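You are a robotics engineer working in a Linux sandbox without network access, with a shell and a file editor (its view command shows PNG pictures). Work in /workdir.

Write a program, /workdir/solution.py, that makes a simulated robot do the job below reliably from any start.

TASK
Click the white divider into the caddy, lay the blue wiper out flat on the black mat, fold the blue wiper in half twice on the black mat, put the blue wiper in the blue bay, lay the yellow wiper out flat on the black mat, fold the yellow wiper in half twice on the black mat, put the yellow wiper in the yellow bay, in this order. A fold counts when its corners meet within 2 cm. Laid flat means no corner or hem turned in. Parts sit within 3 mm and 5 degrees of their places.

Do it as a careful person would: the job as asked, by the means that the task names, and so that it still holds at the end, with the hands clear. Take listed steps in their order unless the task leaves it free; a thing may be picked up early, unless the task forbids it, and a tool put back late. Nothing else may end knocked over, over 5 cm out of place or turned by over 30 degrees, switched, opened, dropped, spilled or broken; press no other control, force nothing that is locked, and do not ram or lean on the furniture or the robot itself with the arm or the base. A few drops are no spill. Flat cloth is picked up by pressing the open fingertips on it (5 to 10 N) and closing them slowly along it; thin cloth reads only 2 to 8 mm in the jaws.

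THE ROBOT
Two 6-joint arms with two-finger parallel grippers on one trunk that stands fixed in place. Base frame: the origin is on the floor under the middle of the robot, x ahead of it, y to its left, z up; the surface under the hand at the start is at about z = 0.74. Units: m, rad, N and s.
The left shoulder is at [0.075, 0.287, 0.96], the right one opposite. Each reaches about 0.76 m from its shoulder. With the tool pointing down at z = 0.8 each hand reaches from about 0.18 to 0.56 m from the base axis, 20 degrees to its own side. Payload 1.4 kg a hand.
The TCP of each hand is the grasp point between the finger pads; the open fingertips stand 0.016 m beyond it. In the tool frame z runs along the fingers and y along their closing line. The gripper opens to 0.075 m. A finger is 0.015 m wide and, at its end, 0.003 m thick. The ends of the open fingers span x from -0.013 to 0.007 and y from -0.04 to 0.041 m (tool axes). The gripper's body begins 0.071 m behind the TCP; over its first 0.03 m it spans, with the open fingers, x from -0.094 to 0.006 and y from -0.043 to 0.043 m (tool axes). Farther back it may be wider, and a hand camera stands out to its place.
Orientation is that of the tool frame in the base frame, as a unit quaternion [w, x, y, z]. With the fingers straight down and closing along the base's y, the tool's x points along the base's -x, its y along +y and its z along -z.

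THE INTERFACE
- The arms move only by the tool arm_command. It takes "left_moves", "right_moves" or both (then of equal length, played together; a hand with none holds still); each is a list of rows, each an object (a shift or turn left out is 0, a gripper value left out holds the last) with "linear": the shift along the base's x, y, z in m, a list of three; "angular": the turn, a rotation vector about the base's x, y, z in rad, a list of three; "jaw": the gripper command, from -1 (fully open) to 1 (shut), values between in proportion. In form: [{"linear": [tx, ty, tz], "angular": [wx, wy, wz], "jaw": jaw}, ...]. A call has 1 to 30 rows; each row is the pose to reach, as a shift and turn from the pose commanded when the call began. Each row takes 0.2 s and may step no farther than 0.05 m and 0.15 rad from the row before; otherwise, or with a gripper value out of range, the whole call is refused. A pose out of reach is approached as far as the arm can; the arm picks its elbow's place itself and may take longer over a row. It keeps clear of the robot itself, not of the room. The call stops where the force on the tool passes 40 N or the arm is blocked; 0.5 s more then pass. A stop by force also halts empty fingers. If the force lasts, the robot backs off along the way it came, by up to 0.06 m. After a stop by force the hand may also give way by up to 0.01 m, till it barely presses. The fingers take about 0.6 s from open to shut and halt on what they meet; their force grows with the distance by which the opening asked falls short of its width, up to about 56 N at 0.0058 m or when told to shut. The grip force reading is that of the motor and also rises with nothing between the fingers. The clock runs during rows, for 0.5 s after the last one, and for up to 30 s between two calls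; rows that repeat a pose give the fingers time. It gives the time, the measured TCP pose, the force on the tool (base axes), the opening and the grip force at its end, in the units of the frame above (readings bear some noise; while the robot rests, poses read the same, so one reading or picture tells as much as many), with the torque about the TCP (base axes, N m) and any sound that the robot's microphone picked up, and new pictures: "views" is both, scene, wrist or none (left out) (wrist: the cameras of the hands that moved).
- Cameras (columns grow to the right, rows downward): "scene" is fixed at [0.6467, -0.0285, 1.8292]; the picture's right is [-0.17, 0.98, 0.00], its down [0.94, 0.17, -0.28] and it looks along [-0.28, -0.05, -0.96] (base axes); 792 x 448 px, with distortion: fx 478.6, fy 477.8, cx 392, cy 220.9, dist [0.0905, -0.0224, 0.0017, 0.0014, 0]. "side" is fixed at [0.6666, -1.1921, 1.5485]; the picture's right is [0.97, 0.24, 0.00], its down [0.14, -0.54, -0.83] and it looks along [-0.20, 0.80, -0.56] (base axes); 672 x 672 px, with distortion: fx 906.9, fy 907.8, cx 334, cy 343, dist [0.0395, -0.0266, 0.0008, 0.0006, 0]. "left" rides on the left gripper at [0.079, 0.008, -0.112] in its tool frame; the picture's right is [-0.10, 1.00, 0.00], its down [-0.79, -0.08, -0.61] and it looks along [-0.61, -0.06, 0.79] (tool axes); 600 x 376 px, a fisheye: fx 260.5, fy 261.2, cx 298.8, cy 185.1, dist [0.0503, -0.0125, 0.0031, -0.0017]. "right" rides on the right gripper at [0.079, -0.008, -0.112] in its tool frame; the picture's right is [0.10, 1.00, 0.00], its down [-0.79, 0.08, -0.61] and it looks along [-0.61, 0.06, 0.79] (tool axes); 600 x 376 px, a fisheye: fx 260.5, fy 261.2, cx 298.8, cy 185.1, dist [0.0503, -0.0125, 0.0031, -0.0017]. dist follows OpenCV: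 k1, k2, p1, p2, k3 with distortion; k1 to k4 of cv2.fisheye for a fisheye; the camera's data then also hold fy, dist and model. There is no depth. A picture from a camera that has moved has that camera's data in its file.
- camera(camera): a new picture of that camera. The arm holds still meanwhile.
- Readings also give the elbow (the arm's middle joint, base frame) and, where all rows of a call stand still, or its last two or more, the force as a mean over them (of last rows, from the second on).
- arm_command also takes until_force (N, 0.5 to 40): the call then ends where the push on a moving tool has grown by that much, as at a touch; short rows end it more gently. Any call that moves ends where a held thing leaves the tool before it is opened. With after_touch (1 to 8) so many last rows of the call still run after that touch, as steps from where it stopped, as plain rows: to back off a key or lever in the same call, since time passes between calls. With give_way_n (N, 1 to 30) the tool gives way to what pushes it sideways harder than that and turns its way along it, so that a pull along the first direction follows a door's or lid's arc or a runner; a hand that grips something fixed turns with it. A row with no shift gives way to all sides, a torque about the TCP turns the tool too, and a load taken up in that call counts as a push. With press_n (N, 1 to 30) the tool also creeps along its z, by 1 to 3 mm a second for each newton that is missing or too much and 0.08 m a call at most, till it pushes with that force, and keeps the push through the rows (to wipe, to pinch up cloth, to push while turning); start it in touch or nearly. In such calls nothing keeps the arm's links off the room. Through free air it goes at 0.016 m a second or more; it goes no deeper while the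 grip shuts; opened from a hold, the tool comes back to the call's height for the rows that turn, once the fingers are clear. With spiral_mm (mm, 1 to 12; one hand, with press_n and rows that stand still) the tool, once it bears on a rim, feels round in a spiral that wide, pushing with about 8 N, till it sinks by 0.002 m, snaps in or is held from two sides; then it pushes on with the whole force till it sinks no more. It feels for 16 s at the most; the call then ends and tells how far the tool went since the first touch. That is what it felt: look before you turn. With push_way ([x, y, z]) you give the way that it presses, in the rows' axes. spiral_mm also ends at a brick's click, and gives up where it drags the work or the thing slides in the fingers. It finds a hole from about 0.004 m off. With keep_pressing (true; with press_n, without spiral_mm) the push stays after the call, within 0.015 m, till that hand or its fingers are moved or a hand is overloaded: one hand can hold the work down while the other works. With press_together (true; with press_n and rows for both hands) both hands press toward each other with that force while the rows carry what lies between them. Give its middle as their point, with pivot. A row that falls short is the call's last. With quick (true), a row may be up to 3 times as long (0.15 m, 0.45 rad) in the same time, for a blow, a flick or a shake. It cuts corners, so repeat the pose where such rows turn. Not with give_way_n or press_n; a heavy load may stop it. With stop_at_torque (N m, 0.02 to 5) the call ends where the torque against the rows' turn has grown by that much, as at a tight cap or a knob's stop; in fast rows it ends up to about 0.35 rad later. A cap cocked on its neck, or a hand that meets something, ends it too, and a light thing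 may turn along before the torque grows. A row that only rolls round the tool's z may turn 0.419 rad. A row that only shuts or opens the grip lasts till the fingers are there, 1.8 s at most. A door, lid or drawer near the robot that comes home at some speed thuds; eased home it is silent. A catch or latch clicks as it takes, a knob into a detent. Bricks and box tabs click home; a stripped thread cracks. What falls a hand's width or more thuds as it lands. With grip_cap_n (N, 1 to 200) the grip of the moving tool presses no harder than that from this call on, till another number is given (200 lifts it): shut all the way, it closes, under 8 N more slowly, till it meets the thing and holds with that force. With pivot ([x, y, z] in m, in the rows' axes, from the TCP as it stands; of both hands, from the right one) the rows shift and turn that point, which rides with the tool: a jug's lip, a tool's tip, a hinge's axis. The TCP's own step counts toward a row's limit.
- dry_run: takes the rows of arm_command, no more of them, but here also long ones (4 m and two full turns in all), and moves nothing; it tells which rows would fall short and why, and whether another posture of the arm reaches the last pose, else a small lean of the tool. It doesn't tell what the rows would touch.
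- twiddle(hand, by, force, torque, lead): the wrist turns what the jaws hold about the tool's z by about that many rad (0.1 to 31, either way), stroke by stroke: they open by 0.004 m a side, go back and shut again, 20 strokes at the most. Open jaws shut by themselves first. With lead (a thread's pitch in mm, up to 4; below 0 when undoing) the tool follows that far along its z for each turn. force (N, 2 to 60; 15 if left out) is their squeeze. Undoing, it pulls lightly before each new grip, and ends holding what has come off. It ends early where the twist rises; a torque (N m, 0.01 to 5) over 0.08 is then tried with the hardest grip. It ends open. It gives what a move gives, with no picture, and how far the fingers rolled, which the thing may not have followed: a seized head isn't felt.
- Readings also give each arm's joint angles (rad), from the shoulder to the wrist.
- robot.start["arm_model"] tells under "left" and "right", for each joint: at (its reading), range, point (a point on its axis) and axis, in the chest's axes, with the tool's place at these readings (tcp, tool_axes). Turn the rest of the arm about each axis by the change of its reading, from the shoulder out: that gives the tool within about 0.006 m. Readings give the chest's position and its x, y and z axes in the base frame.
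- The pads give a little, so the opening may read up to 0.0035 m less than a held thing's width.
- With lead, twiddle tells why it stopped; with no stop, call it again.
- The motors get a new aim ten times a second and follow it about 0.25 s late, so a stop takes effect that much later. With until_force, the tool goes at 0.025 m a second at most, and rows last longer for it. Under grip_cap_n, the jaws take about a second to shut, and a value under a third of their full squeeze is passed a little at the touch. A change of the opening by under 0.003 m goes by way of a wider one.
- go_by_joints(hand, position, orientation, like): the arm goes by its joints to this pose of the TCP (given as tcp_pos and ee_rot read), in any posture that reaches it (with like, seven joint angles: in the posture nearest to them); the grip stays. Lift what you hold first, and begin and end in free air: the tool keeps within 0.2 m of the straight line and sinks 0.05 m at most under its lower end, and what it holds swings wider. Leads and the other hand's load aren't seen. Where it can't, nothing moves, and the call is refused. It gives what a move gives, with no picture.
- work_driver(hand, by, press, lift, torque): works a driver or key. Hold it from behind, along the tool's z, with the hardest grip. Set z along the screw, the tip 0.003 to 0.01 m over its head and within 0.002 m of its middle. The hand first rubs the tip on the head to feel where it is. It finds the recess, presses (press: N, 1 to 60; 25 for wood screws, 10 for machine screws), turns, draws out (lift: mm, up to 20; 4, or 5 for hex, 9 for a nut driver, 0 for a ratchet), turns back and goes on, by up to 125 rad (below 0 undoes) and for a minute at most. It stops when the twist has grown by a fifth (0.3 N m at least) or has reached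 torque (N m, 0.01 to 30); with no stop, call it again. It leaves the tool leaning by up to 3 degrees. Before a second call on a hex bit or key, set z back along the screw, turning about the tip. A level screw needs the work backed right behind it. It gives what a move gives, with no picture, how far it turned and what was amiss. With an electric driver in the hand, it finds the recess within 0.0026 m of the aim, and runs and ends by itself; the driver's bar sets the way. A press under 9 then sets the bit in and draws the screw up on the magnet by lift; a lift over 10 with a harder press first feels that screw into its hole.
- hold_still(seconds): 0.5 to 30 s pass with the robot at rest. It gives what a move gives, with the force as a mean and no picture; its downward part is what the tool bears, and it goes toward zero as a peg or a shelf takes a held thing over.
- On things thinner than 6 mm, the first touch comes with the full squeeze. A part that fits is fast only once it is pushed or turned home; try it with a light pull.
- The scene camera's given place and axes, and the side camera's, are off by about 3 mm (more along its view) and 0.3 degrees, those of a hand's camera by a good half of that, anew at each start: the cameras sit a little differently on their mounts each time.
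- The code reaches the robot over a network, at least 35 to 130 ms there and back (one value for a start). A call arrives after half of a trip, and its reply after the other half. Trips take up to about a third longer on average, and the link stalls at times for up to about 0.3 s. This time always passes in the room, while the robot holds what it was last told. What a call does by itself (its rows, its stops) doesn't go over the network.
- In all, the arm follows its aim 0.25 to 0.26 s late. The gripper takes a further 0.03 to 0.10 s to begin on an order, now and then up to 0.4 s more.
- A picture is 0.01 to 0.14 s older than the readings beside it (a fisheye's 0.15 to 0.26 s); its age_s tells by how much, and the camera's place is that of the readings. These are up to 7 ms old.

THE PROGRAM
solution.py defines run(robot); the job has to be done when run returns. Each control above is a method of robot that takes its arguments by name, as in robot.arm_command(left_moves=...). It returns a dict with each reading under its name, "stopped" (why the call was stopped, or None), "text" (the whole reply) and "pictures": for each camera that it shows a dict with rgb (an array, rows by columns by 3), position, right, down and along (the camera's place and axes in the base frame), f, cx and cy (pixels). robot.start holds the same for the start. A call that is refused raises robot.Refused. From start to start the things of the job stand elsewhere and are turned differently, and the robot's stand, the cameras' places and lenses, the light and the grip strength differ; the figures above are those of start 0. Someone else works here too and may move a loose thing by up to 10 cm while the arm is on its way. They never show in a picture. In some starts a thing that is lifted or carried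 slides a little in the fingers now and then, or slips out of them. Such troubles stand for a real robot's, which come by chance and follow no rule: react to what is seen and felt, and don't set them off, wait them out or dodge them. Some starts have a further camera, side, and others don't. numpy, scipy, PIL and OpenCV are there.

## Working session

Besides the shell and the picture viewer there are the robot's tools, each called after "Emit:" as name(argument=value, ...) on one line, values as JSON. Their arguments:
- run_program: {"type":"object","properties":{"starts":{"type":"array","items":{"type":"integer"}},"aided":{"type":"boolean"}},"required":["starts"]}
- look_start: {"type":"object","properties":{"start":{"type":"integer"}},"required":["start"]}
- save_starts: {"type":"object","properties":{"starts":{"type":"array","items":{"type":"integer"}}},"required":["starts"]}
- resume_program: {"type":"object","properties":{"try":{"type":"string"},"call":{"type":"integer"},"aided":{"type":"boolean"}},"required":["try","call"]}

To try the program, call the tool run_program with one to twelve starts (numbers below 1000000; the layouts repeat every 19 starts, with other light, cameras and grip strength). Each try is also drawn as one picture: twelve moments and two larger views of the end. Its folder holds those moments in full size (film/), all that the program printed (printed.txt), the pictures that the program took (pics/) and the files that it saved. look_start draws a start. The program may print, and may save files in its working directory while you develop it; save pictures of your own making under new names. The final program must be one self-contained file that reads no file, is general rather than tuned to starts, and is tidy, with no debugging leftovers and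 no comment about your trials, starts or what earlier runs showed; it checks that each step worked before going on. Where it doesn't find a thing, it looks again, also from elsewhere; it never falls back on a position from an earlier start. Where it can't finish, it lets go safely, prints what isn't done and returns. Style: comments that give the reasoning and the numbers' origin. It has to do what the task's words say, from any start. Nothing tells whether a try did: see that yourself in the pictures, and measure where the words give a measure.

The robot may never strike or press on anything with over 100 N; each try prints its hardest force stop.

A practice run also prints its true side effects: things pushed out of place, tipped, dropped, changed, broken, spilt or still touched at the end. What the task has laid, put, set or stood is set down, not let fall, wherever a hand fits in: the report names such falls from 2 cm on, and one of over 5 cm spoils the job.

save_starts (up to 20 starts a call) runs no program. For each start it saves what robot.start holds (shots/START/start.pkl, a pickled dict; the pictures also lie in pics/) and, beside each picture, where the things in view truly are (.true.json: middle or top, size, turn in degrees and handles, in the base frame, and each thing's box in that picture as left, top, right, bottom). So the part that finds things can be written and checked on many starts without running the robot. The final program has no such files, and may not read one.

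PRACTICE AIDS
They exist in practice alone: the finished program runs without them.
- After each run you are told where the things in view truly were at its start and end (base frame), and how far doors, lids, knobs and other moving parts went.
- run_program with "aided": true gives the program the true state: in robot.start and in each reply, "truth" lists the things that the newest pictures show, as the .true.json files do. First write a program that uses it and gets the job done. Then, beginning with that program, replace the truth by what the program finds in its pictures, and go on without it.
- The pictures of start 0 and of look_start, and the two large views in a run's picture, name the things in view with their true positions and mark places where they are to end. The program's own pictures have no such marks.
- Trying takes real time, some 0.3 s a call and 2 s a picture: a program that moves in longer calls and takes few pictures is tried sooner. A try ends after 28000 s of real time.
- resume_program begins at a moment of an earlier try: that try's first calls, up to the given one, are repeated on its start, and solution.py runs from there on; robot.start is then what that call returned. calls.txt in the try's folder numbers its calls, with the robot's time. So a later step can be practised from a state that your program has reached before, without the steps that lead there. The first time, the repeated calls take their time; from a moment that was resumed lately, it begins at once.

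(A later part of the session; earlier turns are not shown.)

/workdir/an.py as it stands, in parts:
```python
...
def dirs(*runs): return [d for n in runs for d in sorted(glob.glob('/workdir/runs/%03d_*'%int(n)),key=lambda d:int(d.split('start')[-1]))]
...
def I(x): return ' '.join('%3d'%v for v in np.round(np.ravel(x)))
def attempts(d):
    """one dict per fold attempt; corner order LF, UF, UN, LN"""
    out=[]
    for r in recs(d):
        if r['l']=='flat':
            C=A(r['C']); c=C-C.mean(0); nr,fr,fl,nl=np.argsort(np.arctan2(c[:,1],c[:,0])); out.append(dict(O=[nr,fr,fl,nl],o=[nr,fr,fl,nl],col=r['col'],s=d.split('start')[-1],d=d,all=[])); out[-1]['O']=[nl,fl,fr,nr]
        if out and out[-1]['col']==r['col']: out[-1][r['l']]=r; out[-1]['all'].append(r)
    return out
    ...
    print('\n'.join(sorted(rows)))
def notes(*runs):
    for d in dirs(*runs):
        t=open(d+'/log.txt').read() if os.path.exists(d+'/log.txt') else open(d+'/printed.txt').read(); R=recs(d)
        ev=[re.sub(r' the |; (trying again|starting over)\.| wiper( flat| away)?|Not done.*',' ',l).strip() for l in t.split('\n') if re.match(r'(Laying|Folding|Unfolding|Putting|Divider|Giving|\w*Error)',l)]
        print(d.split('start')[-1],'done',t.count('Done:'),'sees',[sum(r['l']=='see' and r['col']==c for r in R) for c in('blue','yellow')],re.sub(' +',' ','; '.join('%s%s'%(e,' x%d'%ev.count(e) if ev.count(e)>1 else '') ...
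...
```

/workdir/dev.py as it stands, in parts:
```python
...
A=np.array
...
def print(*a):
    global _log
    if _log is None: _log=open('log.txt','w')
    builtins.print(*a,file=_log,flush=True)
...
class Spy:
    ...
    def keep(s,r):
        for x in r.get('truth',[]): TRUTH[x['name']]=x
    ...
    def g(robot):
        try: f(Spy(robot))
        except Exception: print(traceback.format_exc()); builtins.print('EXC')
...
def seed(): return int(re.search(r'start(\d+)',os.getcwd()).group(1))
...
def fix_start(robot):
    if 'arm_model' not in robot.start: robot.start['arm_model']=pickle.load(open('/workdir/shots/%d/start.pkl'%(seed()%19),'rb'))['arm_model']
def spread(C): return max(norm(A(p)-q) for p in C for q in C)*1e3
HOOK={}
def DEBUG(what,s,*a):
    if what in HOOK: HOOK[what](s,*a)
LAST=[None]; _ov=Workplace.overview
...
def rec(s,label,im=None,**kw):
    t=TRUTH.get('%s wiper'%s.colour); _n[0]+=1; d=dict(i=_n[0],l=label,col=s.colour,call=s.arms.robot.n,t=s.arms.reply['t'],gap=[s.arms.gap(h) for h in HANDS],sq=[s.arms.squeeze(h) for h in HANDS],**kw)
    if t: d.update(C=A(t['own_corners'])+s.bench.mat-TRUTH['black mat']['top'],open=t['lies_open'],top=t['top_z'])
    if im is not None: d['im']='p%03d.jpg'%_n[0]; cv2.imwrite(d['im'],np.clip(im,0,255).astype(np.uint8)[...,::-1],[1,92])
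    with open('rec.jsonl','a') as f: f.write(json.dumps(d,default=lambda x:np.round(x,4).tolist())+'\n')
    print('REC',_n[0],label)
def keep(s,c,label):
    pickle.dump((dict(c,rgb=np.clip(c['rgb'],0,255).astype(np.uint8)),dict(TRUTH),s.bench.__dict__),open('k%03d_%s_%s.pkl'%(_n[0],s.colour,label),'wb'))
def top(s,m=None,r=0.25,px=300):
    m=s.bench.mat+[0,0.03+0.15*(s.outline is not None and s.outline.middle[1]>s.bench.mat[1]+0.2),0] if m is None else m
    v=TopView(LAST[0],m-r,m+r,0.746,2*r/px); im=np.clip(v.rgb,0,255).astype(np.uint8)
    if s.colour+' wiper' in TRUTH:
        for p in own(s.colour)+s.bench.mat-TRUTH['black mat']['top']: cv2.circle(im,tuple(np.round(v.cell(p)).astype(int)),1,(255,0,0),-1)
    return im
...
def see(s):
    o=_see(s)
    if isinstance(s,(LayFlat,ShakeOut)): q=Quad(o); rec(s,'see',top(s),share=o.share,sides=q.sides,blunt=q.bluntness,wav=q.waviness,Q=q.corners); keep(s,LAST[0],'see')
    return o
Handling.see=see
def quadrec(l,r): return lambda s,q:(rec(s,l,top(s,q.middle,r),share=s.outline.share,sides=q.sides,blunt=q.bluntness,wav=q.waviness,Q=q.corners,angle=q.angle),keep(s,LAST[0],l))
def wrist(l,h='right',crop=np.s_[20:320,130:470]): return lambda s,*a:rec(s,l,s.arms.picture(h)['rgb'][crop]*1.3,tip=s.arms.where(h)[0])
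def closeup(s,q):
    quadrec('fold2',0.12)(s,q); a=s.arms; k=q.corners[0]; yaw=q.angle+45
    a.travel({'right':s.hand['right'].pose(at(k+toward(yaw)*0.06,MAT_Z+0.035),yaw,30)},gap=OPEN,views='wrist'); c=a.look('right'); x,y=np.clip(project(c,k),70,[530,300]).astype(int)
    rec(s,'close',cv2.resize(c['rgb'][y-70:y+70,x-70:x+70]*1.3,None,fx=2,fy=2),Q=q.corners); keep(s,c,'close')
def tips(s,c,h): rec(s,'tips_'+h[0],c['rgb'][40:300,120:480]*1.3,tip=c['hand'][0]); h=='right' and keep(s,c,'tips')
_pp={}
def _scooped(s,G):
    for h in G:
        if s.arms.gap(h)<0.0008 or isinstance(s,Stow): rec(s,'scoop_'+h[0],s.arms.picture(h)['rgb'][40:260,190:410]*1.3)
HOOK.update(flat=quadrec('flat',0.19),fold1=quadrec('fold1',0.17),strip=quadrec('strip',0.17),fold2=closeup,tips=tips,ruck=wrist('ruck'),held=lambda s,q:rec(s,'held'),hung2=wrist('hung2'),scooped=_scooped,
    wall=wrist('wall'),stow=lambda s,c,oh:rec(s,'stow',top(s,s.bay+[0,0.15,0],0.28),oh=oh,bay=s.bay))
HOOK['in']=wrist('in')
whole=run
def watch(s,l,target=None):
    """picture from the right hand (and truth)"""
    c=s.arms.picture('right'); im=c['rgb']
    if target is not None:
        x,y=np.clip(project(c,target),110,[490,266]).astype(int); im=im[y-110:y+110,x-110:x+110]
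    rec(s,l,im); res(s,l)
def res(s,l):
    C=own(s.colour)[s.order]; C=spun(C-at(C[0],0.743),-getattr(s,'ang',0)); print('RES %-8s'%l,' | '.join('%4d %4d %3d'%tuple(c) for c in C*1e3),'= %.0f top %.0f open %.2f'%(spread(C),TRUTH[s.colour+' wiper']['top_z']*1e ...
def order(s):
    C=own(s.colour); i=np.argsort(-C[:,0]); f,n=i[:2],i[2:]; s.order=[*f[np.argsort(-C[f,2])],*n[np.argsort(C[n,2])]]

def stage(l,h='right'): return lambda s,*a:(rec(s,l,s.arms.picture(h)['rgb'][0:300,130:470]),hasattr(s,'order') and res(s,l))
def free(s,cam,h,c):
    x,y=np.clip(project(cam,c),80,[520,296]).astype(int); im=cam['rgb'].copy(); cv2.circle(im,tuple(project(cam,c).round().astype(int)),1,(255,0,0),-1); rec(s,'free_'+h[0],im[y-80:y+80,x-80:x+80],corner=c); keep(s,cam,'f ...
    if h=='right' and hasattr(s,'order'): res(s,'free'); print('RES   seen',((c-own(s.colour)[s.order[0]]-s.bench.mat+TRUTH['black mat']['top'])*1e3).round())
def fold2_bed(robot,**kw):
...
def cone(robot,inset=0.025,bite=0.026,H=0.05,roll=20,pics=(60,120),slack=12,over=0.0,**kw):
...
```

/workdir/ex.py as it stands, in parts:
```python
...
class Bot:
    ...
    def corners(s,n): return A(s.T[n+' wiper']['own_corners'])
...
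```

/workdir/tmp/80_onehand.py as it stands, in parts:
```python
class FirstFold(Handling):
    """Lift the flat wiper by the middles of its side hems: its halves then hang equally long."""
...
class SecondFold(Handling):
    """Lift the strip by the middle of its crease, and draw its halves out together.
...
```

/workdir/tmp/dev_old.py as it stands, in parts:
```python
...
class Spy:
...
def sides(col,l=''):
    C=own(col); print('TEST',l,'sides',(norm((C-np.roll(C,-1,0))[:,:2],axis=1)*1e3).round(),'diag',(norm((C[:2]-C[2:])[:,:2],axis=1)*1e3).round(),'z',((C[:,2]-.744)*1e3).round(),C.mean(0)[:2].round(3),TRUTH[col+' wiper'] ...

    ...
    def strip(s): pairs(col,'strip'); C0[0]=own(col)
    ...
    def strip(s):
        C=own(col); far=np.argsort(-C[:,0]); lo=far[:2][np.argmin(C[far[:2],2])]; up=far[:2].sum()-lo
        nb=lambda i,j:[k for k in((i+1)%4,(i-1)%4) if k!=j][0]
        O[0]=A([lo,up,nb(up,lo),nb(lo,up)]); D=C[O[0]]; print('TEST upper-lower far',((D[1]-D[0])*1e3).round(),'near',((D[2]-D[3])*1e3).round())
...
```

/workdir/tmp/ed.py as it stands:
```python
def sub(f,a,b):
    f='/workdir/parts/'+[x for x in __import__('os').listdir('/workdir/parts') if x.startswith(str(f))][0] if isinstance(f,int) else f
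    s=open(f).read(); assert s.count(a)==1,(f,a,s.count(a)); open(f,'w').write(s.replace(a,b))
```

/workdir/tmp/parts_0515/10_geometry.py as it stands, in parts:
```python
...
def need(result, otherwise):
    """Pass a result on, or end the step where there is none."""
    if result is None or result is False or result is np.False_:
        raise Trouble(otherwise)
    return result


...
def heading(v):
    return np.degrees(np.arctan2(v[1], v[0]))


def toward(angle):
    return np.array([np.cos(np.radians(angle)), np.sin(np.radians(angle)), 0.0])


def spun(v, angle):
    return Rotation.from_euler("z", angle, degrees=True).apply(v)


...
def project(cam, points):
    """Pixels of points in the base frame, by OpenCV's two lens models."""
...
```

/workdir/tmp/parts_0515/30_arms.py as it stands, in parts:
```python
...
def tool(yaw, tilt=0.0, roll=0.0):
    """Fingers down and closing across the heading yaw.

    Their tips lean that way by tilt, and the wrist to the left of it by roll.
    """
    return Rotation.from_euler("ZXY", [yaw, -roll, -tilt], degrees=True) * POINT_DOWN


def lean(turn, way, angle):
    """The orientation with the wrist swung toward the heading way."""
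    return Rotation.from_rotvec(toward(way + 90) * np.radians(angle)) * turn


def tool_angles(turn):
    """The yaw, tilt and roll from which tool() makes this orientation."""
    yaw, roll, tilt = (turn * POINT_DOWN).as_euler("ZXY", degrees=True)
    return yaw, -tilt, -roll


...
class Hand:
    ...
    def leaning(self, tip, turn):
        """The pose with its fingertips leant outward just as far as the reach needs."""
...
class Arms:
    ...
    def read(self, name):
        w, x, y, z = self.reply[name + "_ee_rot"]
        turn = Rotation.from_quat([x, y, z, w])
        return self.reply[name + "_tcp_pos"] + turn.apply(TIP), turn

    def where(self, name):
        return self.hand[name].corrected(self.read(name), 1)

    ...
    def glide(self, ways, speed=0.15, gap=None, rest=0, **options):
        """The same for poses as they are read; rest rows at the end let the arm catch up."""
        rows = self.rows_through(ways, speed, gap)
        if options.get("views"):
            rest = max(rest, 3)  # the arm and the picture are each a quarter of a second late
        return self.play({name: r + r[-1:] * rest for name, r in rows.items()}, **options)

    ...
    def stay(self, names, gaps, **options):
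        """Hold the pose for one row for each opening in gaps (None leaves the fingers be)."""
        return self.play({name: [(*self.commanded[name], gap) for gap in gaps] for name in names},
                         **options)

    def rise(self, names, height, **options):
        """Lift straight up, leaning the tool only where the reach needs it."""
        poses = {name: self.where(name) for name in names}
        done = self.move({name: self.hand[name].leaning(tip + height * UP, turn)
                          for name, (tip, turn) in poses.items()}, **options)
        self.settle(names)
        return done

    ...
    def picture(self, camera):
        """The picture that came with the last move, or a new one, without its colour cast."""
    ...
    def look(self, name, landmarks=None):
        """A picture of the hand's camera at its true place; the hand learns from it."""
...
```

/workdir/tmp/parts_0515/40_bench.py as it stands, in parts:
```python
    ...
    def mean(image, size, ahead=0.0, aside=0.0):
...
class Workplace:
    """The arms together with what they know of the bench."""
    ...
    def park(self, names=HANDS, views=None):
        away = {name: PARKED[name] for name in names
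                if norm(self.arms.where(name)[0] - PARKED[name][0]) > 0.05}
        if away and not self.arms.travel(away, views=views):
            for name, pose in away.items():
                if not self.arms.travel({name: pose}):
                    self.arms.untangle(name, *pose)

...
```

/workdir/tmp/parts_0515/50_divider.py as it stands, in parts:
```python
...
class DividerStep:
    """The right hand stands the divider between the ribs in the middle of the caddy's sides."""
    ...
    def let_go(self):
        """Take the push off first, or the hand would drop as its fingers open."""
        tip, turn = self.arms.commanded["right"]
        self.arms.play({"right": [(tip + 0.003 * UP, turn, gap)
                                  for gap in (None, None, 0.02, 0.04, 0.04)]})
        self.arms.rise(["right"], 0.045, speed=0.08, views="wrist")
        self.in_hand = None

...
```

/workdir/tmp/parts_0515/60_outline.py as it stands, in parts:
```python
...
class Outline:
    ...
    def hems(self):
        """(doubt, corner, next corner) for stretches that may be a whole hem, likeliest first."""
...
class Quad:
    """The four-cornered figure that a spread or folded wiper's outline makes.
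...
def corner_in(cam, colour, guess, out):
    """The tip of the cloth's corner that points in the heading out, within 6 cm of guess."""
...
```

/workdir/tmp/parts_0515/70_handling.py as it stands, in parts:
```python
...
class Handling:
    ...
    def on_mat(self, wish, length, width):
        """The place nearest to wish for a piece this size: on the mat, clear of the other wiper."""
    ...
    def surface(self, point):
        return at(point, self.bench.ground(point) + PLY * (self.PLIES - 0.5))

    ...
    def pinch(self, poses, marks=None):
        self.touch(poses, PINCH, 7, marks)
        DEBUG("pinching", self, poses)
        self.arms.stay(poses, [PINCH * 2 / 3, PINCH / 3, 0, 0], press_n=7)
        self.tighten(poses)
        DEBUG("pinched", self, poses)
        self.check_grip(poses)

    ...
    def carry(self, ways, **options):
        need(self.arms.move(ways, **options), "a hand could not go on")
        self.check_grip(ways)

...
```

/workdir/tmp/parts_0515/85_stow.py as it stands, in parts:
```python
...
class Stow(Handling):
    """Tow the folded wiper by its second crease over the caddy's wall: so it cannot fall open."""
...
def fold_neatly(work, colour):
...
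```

```bash
cd /workdir; cp parts/80_fold.py tmp/80_fold_gather.py; cat > parts/80_fold.py <<'E'
class Fold(Handling):
    """Both folds, from one grip on the middles of the side hems.

    Lifted by these, the wiper's halves hang equally long and are drawn out on the mat as a strip.
    Then one hand lets go, and the other swings its end of the crease half a turn round the
    wiper's middle: that half of the strip rolls over like a cone and trails onto the other.
    So no finger comes near the corners, where a grip would shift the plies and curl them for good.
    """

    STUB = PINCH / 2 - 0.004  # how far the pinched ridge reaches beyond the fingertips' place

    def run(self):
        quad = Quad(self.see())
        DEBUG("flat", self, quad)
        crease = self.on_mat(BETWEEN_HANDS - [0.015, 0, 0], WIPER_SIDE / 2, WIPER_SIDE)
        crease[0] -= WIPER_SIDE / 4 - 0.01
        # The swinging hand starts with its wrist wound back, which is easiest straight ahead.
        swinging, other = sorted(HANDS, key=lambda name: -SIDE[name] * (crease + quad.middle)[1])

        def pose(name, place, angle):
            if name == other:
                return self.hand[name].leaning(place, tool(angle - 90 * SIDE[name], 15))
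            bearing = self.hand[name].bearing(place)
            twist = np.clip(angle + 90 * SIDE[name] - bearing, -P["twist"], P["twist"])
            return self.hand[name].leaning(place, tool(bearing + twist, P["tilt"]))

        ends = {"left": [2, 3], "right": [0, 1]}
        middles = {name: quad.corners[ends[name]].mean(0) for name in HANDS}
        across = heading(middles["left"] - middles["right"])
        self.pinch({name: pose(name, self.surface(middles[name] - SIDE[name] * MARGIN * toward(across)), across - 90)
                    for name in HANDS},
                   {name: [(quad.corners[i], quad.outs[i]) for i in ends[name]] for name in HANDS})

        def path(*stations):
            return {name: [pose(name, crease + [ahead, SIDE[name] * (WIPER_SIDE / 2 - MARGIN + 0.004), height], 0)
                           for ahead, height in stations] for name in HANDS}

        drop = WIPER_SIDE / 2 - 0.01
        self.arms.rise(HANDS, 0.06, speed=0.08)
        self.carry(path((drop - 0.03, drop + 0.025), (drop + 0.12, drop + 0.02)), speed=0.08, rest=4)
        DEBUG("hung1", self)
        self.carry(path((drop + 0.04, drop - 0.012), (drop - 0.02, drop - 0.04), (0.02, 0.014),
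                        (0, 0.007)), speed=0.07, views="wrist")
        tips = {name: self.arms.look(name)["hand"][0] for name in HANDS}
        self.let_go([other], 0.035)
        self.work.park([other])
        DEBUG("fold1", self, swinging)
        self.swing(swinging, tips[swinging], tips[other])
        self.check()

    def swing(self, name, start, end):
        arms, hand, sense = self.arms, self.hand[name], -SIDE[name]
        ahead, radius = heading(end - start) - 90 * sense, norm(end - start) / 2 - P["slack"]
        middle, first_yaw = at((start + end) / 2, MAT_Z), tool_angles(arms.where(name)[1])[0]

        def pose(angle, shift=0.0):
            height = np.interp(angle, [0, 20, P["down"], 180], [0.01, P["H"], P["H"], P["low"]])
            out = np.sqrt(radius ** 2 - (height - 0.01) ** 2)
            place = (middle - self.STUB * toward(ahead) + shift
                     + spun([self.STUB * toward(angle)[0], -sense * out, height], ahead + sense * angle))
            yaw = mix(first_yaw, ahead + 90 * sense, angle / 180)
            return hand.leaning(place, lean(tool(yaw, mix(P["tilt"], P["tilt2"], angle / 180)), yaw + 90 * sense, P["roll"] * min(angle / 90, 1)))

        self.carry({name: [pose(angle) for angle in range(0, 136, 15)]}, speed=0.06, views="wrist")
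        guess = end + spun([-self.STUB, sense * MARGIN, 0], ahead)
        cam = arms.look(name)
        shift = at(corner_in(cam, self.colour, guess, ahead + 135 * sense) - guess, 0)
        print("TEST shift", (shift * 1e3).round())
        DEBUG("swung", self, name, cam, guess + shift)
        shift = np.clip(shift, -0.012, 0.012) * P["look"] + spun([-P["over"], -sense * P["in"], 0], ahead)
        self.carry({name: [pose(angle, shift) for angle in (150, 160, 170, 180)]}, speed=0.05, rest=2)
        DEBUG("down", self, name)
        arms.stay([name], [0.012, 0.024, 0.024])
        tip, turn = arms.commanded[name]
        arms.glide({name: (tip - turn.apply([0, 0, 0.06]), turn)}, speed=0.05)

    def check(self):
        quad = Quad(self.see())
        DEBUG("fold2", self, quad)
        need(quad.sides.max() < P["most"] and self.outline.share > 0.2, "the corners of the second fold do not meet")


P = dict(twist=108, tilt=-5, tilt2=0, slack=0.004, down=155, H=0.05, low=0.018, roll=30, look=1, over=0.004, off=0.016, tipbite=0.036, skew=1, spring=0.004, sroll=0,
         arc=((-0.11, 0.06), (-0.03, 0.06), (0.03, 0.04), (0.065, 0.018)),
         most=0.158, tries=5, shear=0.001, sbite=0.031, aside=0.0, towz=0.03, rounds=40, **{"in": 0.0})


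E
cd tmp; python3 - <<'E'
from ed import sub
sub(85,'''            FirstFold(work, colour).run()
            return SecondFold(work, colour).run()''','''            return Fold(work, colour).run()''')
E
cd ..; cp dev.py tmp/dev_0535.py; python3 - <<'E'
s=open('dev.py').read()
s=s[:s.index('def quadrec(')]+'''def quadrec(l,r): return lambda s,q:(rec(s,l,top(s,q.middle,r),share=s.outline.share,sides=q.sides,blunt=q.bluntness,wav=q.waviness,Q=q.corners,angle=q.angle),keep(s,LAST[0],l))
def wrist(l,h='right',crop=np.s_[20:320,130:470]): return lambda s,*a:rec(s,l,s.arms.picture(h)['rgb'][crop]*1.3,tip=s.arms.where(h)[0])
def _scooped(s,G):
    for h in G:
        if s.arms.gap(h)<0.0008 or isinstance(s,Stow): rec(s,'scoop_'+h[0],s.arms.picture(h)['rgb'][20:320,130:470]*1.3)
def sidepic(s,l,h='right'):
    rec(s,l,s.arms.picture(h)['rgb'][0:376,60:540]*1.3,tip=s.arms.where(h)[0])
    try: c=s.arms.picture('side'); t=s.arms.where(h)[0]; x,y=np.clip(project(c,at(t,(t[2]+0.74)/2)+[0.05,0,0]),110,560).astype(int); rec(s,l+'S',c['rgb'][y-110:y+110,x-110:x+110]*1.3)
    except Exception: pass
def swung(s,h,cam,k):
    im=cam['rgb']*1.3; cv2.circle(im,tuple(project(cam,at(k,0.7455)).round().astype(int)),2,(255,0,0),-1); rec(s,'swung',im[:,60:540],tip=cam['hand'][0],k=k); keep(s,cam,'swung')
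def _pinching(s,poses):
    if isinstance(s,Fold):
        for h in HANDS: rec(s,'pinching_'+h[0],tip=s.arms.where(h)[0],yaw=tool_angles(s.arms.where(h)[1]))
HOOK.update(flat=quadrec('flat',0.19),fold1=lambda s,h:rec(s,'fold1',hand=h,tip=s.arms.where(h)[0]),swung=swung,down=lambda s,h:rec(s,'down',tip=s.arms.where(h)[0]),fold2=quadrec('fold2',0.12),scooped=_scooped,
    pinching=_pinching,wall=wrist('wall'),stow=lambda s,c,oh:(rec(s,'stow',top(s,s.bay+[0,0.15,0],0.28),oh=oh,bay=s.bay),keep(s,c,'stow')))
HOOK['in']=lambda s:rec(s,'in')
whole=run
def lab(robot,variants,**kw):
    """the variant goes by start and colour"""
    P.update(most=0.2,tries=1,rounds=14,stows=5); P.update(kw); base=dict(P); w=Workplace(robot); DividerStep(w).run()
    for k,col in enumerate(BAYS):
        i=(seed()+k*(1+seed()//len(variants)%max(len(variants)-1,1)))%len(variants); P.update(base); P.update(variants[i]); print('VARIANT',col,i)
        try: fold_neatly(w,col); Stow(w,col).run(); print('Done:',col)
        except Trouble as t: print('Giving up:',t); return
def bed(robot,cls,col='blue',**kw):
    fix_start(robot); P.update(kw); s=cls(Workplace(robot),col)
    if col=='yellow': s.bench.empty_bays.remove('blue')
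    return s
'''
open('dev.py','w').write(s)
s=open('an.py').read()
s=s.replace('def notes(','''def cone(*runs):
    rows=[]
    print('start shear | fold1 top-bottom x,y(along swing): lying, held | end P1 P2 P3 rel P4: x (y) (z) = spread flat top | stowed')
    for d in dirs(*runs):
        for a in attempts(d):
            C=A(a['flat']['C'])[a['o']]; v=C[2]+C[3]-C[0]-C[1]; v/=norm(v); V=re.search('VARIANT '+a['col']+' (.)',open(d+'/log.txt').read()); o='%s%4s%s@%-3d'%(V[1] if V else '',a['s'],a['col'][0],a['flat']['call'])+I(A([C[2]-C[3]+C[1]-C[0]])@v*500)
            if 'fold1' in a:
                h=a['fold1']['hand']; O=a['o'] if h=='right' else a['o'][::-1]; g=lambda r:A(r['C'])[O]*[1e3,1e3 if h=='right' else -1e3,1e3]; S=g(a['fold1']); o+=' %s|'%h[0]+I((S[2]-S[3])[:2])+','+I((S[1]-S[0])[:2])
            if 'fold2' in a: S=g(a['fold2']); S=S-S[3]; o+='|'+I(S[:3,0])+' ('+I(S[:3,1])+') ('+I(S[:3,2])+') =%2.0f %2.0f %2.0f @%d'%(spread(S/1e3),spread(S[:,:2]/1e3),a['fold2']['top']*1e3-743,a['fold2']['call'])
            if 'stow' in a: o+='|'+I([spread(r['C']) for r in a['all'] if r['l']=='stow'][1:])
            rows.append(o)
    print('\\n'.join(sorted(rows)))
def notes(''')
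open('an.py','w').write(s)
E
cat > solution.py <<'E'
import sys; sys.path.insert(0,'/workdir')
from dev import *
@guard
def run(robot):
    s=bed(robot,Fold,most=1); HOOK.update(hung1=lambda s:sidepic(s,'hung'),down=lambda s,h:sidepic(s,'down',h)); s.run()
E
```

```text
(no output)
```

Emit:
resume_program(try="242_start150", call=52, aided=true)

```text
start 150: the program ran to its end; ended at 229 s after 23 calls; force stops 0; side effects: none; picture: runs/259_start150/film.png
truly, at the start (base frame, m): white divider middle [0.452, -0.275, 0.771], turned -2.0 degrees; blue wiper middle [0.337, 0.274, 0.761], its own corners [[0.282, 0.363, 0.744], [0.301, 0.276, 0.741], [0.338, 0.164, 0.741], [0.394, 0.344, 0.741]], 28% lying open; black mat top [0.47, -0.04, 0.743], turned -90.0 degrees; blue bay top [0.356, -0.41, 0.744], turned -90.0 degrees; yellow wiper middle [0.576, 0.238, 0.759], its own corners [[0.556, 0.306, 0.741], [0.645, 0.237, 0.741], [0.648, 0.158, 0.747], [0.471, 0.238, 0.743]], 32% lying open; yellow bay top [0.544, -0.41, 0.744], turned -90.0 degrees; wiper caddy middle [0.45, -0.41, 0.758], turned -90.0 degrees
truly, at the end (base frame, m): white divider middle [0.45, -0.41, 0.775], turned -90.0 degrees; blue wiper middle [0.412, 0.026, 0.747], its own corners [[0.482, 0.092, 0.744], [0.48, 0.081, 0.749], [0.476, 0.096, 0.751], [0.481, 0.094, 0.746]], 25% lying open; black mat top [0.47, -0.04, 0.743], turned -90.0 degrees; blue bay top [0.356, -0.41, 0.744], turned -90.0 degrees; yellow wiper middle [0.576, 0.238, 0.759], its own corners [[0.556, 0.306, 0.741], [0.645, 0.237, 0.741], [0.648, 0.158, 0.747], [0.471, 0.238, 0.743]], 32% lying open; yellow bay top [0.544, -0.41, 0.744], turned -90.0 degrees; wiper caddy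 middle [0.45, -0.41, 0.758], turned -90.0 degrees
```

```bash
cd /workdir; python3 an.py cone 259; grep -E "TEST|>>|Error|Trouble" runs/259*/log.txt; python3 an.py runs 259 . 260
```

```text
05:35:26
start shear | fold1 top-bottom x,y(along swing): lying, held | end P1 P2 P3 rel P4: x (y) (z) = spread flat top | stowed
 150b@2   -2 r| -2   0,  6   0| -2  -6  -1 (-11   4   2) (  5   7   2) =16 16 17 @23
TEST still 0.0 0.0
TEST still 0.0 0.0
TEST shift [3. 2. 0.]
05:35:26
```

View /workdir/tmp/a.png

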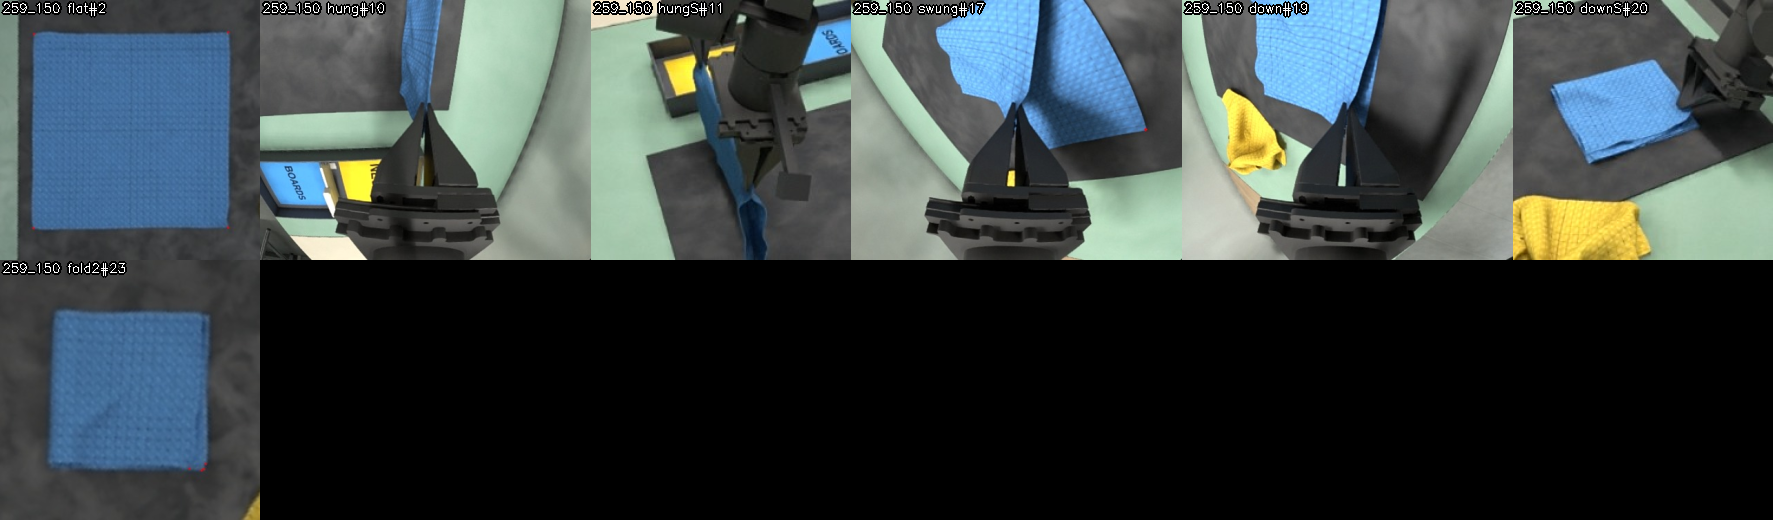

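```bash
cd /workdir && ls && wc -l parts/* && cat parts/80_fold.py && cat parts/85_stow.py
```

```text
__pycache__
an.py
build.py
dev.py
ex.py
exp1.py
exp2.py
hs.py
lg
lib0.py
mock.py
parts
pics
res
runs
shots
show.py
sn.py
solution.py
start0
t1.py
t2.py
t3.py
t4.py
t5.py
t6.py
t7.py
t8.py
t9.py
t_col.py
t_err.py
t_loc.py
tab.py
tmp
vis.py
  132 parts/10_geometry.py
   98 parts/20_landmarks.py
  336 parts/30_arms.py
  187 parts/40_bench.py
  208 parts/50_divider.py
  145 parts/60_outline.py
  207 parts/70_handling.py
  219 parts/75_flat.py
   87 parts/80_fold.py
  137 parts/85_stow.py
 1756 total
class Fold(Handling):
    """Both folds, from one grip on the middles of the side hems.

    Lifted by these, the wiper's halves hang equally long and are drawn out on the mat as a strip.
    Then one hand lets go, and the other swings its end of the crease half a turn round the
    wiper's middle: that half of the strip rolls over like a cone and trails onto the other.
    So no finger comes near the corners, where a grip would shift the plies and curl them for good.
    """

    STUB = PINCH / 2 - 0.004  # how far the pinched ridge reaches beyond the fingertips' place

    def run(self):
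        quad = Quad(self.see())
        DEBUG("flat", self, quad)
        crease = self.on_mat(BETWEEN_HANDS - [0.015, 0, 0], WIPER_SIDE / 2, WIPER_SIDE)
        crease[0] -= WIPER_SIDE / 4 - 0.01
        # The swinging hand starts with its wrist wound back, which is easiest straight ahead.
        swinging, other = sorted(HANDS, key=lambda name: -SIDE[name] * (crease + quad.middle)[1])

        def pose(name, place, angle):
            if name == other:
                return self.hand[name].leaning(place, tool(angle - 90 * SIDE[name], 15))
            bearing = self.hand[name].bearing(place)
            twist = np.clip(angle + 90 * SIDE[name] - bearing, -P["twist"], P["twist"])
            return self.hand[name].leaning(place, tool(bearing + twist, P["tilt"]))

        ends = {"left": [2, 3], "right": [0, 1]}
        middles = {name: quad.corners[ends[name]].mean(0) for name in HANDS}
        across = heading(middles["left"] - middles["right"])
        self.pinch({name: pose(name, self.surface(middles[name] - SIDE[name] * MARGIN * toward(across)), across - 90)
                    for name in HANDS},
                   {name: [(quad.corners[i], quad.outs[i]) for i in ends[name]] for name in HANDS})

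        def path(*stations):
            return {name: [pose(name, crease + [ahead, SIDE[name] * (WIPER_SIDE / 2 - MARGIN + 0.004), height], 0)
                           for ahead, height in stations] for name in HANDS}

        drop = WIPER_SIDE / 2 - 0.01
        self.arms.rise(HANDS, 0.06, speed=0.08)
        self.carry(path((drop - 0.03, drop + 0.025), (drop + 0.12, drop + 0.02)), speed=0.08, rest=4)
        DEBUG("hung1", self)
        self.carry(path((drop + 0.04, drop - 0.012), (drop - 0.02, drop - 0.04), (0.02, 0.014),
                        (0, 0.007)), speed=0.07, views="wrist")
        tips = {name: self.arms.look(name)["hand"][0] for name in HANDS}
        self.let_go([other], 0.035)
        self.work.park([other])
        DEBUG("fold1", self, swinging)
        self.swing(swinging, tips[swinging], tips[other])
        self.check()

    def swing(self, name, start, end):
        arms, hand, sense = self.arms, self.hand[name], -SIDE[name]
        ahead, radius = heading(end - start) - 90 * sense, norm(end - start) / 2 - P["slack"]
        middle, first_yaw = at((start + end) / 2, MAT_Z), tool_angles(arms.where(name)[1])[0]

        def pose(angle, shift=0.0):
            height = np.interp(angle, [0, 20, P["down"], 180], [0.01, P["H"], P["H"], P["low"]])
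            out = np.sqrt(radius ** 2 - (height - 0.01) ** 2)
            place = (middle - self.STUB * toward(ahead) + shift
                     + spun([self.STUB * toward(angle)[0], -sense * out, height], ahead + sense * angle))
            yaw = mix(first_yaw, ahead + 90 * sense, angle / 180)
            return hand.leaning(place, lean(tool(yaw, mix(P["tilt"], P["tilt2"], angle / 180)), yaw + 90 * sense, P["roll"] * min(angle / 90, 1)))

        self.carry({name: [pose(angle) for angle in range(0, 136, 15)]}, speed=0.06, views="wrist")
        guess = end + spun([-self.STUB, sense * MARGIN, 0], ahead)
        cam = arms.look(name)
        shift = at(corner_in(cam, self.colour, guess, ahead + 135 * sense) - guess, 0)
        print("TEST shift", (shift * 1e3).round())
        DEBUG("swung", self, name, cam, guess + shift)
        shift = np.clip(shift, -0.012, 0.012) * P["look"] + spun([-P["over"], -sense * P["in"], 0], ahead)
        self.carry({name: [pose(angle, shift) for angle in (150, 160, 170, 180)]}, speed=0.05, rest=2)
        DEBUG("down", self, name)
        arms.stay([name], [0.012, 0.024, 0.024])
        tip, turn = arms.commanded[name]
        arms.glide({name: (tip - turn.apply([0, 0, 0.06]), turn)}, speed=0.05)

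    def check(self):
        quad = Quad(self.see())
        DEBUG("fold2", self, quad)
        need(quad.sides.max() < P["most"] and self.outline.share > 0.2, "the corners of the second fold do not meet")


P = dict(twist=108, tilt=-5, tilt2=0, slack=0.004, down=155, H=0.05, low=0.018, roll=30, look=1, over=0.004, off=0.016, tipbite=0.036, skew=1, spring=0.004, sroll=0,
         arc=((-0.11, 0.06), (-0.03, 0.06), (0.03, 0.04), (0.065, 0.018)),
         most=0.158, tries=5, shear=0.001, sbite=0.031, aside=0.0, towz=0.03, rounds=40, **{"in": 0.0})




class ShakeOut(Handling):
    """Undo a poor fold: hung from a corner of its top ply, the wiper falls open."""

    def run(self):
        hand, drop = self.hand["right"], WIPER_SIDE * 2 ** 0.5 - 0.05
        quad = Quad(self.see())
        corner = quad.corners[1]  # after either fold, the far right one is the cloth's own
        spot = corner + 0.05 * unit(quad.middle - corner)
        self.pinch({"right": hand.pose(self.surface(spot) + PLY * UP, hand.bearing(spot), 10)})
        self.trail("right", drop)


class Stow(Handling):
    """Tow the folded wiper by its second crease over the caddy's wall: so it cannot fall open."""

    PLIES = 4
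    HOLD = 0.0  # this opening holds the crease with about 5 N and does not shift its plies

    def __init__(self, work, colour):
        super().__init__(work, colour)
        self.crease = 180  # the heading in which the second crease lies from the wiper's middle
        self.bay = self.way = None

    def run(self):
        bench = self.bench
        bench.empty_bays.remove(self.colour)
        for _ in range(P.get("stows",10)):
            cam = self.work.overview()
            bench.find_caddy(cam)
            self.bay, self.way = bench.bay(self.colour), wrap(bench.caddy_angle, 180) - 90
            self.outline, overhang = Outline.find(cam, bench, self.colour), self.overhang(cam)
            DEBUG("stow", self, cam, overhang)
            if not overhang and not self.outline:
                return
            try:
                if overhang:
                    self.free(overhang)
                elif self.line_up(Quad(self.outline)):
                    self.tow(Quad(self.outline))
            except Trouble as trouble:
                print(f"Putting the {self.colour} wiper away: {trouble}; trying again.")
                self.put_down()
        raise Trouble("it is not inside its bay")

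    def overhang(self, cam):
        """How far the cloth reaches back over the wall that it is towed across; 0 if it is off it."""
        view = TopView(cam, self.bay - 0.25, self.bay + 0.25, CADDY_RIM_Z, 0.002)
        points = view.points[morph(cloth_mask(view, self.colour), cv2.MORPH_OPEN, 2)]
        back = (self.bay - points) @ toward(self.way) - CADDY_SIZE[1] / 2
        return back.max() if np.sum((back > 0.004) & (back < 0.01)) > 5 else 0

    def free(self, overhang):
        """Slide cloth that lies across the wall off it, to the side on which most of it lies."""
        wall, inside = -CADDY_SIZE[1] / 2, WIPER_SIDE / 2 - overhang
        stroke = (wall + inside - 0.04, 0.05) if inside > 0.06 else (wall - overhang + 0.02, -0.26)
        self.outline = None
        self.slide({"right": self.along("right", self.bay + np.outer(stroke, toward(self.way)))})

    def line_up(self, quad):
        """Whether it lies before its bay with the crease ahead. If not, it is slid there."""
        self.crease += wrap(quad.angle - self.crease, 90)
        self.crease = self.way + wrap(self.crease - self.way)
        way = toward(self.way)
        place = self.bay - way * max((self.bay[1] + 0.05) / way[1], 0.3)
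        place[0] = np.clip(place[0], 0.33, 0.5)  # as far as both hands can bring it
        angle = wrap(heading(self.bay - 0.1 * way - place) - self.crease)
        print("TEST stage", round(angle), quad.middle - place)
        if abs(angle) < 15 and norm(quad.middle - place) < 0.04:
            return True
        spots = quad.middle + np.outer([0.065, -0.065], toward(90 - angle / 2))
        self.turn(quad.middle, place, spots, angle)
        self.crease += angle
        return False

    def tow(self, quad):
        hand, way = self.hand["right"], toward(self.way)
        edge = quad.corners[np.argsort(quad.corners @ toward(self.crease))[2:]].mean(0)
        pin = self.surface(edge - P["sbite"] * toward(self.crease) + P["aside"] * toward(self.crease - 90))
        bay = self.bay + P["aside"] * toward(self.way - 90)
        # It swings round behind the hand like a trailer, on a curve that leaves along the
        # crease's heading and ends square to the wall.
        gate = bay - 0.15 * way
        reach = norm(gate - pin) / 3
        knots = np.array([pin, pin + reach * toward(self.crease), gate - reach * way, gate])
        poses = [(at(np.array([(1 - t) ** 3, 3 * t * (1 - t) ** 2, 3 * t * t * (1 - t), t ** 3]) @ knots,
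                     MAT_Z + P["towz"]), mix(self.crease, self.way, min(1.3 * t, 1)) + 90) for t in np.linspace(0, 1, 8)]
        # Lifted by the time it gets to the wall, the crease goes on nearly to the far wall.
        poses += [(at(bay + ahead * way, CADDY_FLOOR_Z + height), self.way + 90) for ahead, height in P["arc"]]
        tilt = max(need(hand.least_tilt(*pose), "the bay is out of reach") for pose in poses)
        print("TEST tow tilt", tilt)
        self.scoop({"right": Scoop(pin - 3 * PLY * UP, self.crease, poses[0][1], tilt, P["sbite"])}, self.HOLD)
        poses = [(place, lean(tool(yaw, tilt), yaw - 90, P["sroll"] * (i < len(poses) - 1))) for i, (place, yaw) in enumerate(poses)]
        self.carry({"right": poses[:9]}, speed=0.06, views="wrist")
        self.crease = self.way
        self.arms.look("right")
        DEBUG("wall", self)
        self.carry({"right": poses[9:]}, speed=0.06, rest=2)
        DEBUG("in", self)
        self.let_go(["right"], 0.03)


def fold_neatly(work, colour):
    for _ in range(P.get("tries", 5)):
        LayFlat(work, colour).run()
        try:
            return Fold(work, colour).run()
        except Trouble as trouble:
            print(f"Folding the {colour} wiper: {trouble}; starting over.")
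        shake = ShakeOut(work, colour)
        for _ in range(3):
            shake.put_down()
            try:
                shake.run()
                break
            except Trouble as trouble:
                print(f"Unfolding the {colour} wiper: {trouble}.")
    raise Trouble("its corners do not meet")


def run(robot):
    steps = [("click the divider in", lambda: DividerStep(work).run())]
    for colour in BAYS:
        steps += [(f"lay out and fold the {colour} wiper", lambda c=colour: fold_neatly(work, c)),
                  (f"put the {colour} wiper in its bay", lambda c=colour: Stow(work, c).run())]
    work = None
    try:
        work = Workplace(robot)
        while steps:
            steps[0][1]()
            print("Done:", steps.pop(0)[0])
    except (Trouble, robot.Refused) as trouble:
        print(f"Giving up: {trouble}. Not done: {'; '.join(name for name, _ in steps)}.")
        if work:
            Handling(work, None).put_down()
            work.park()
```

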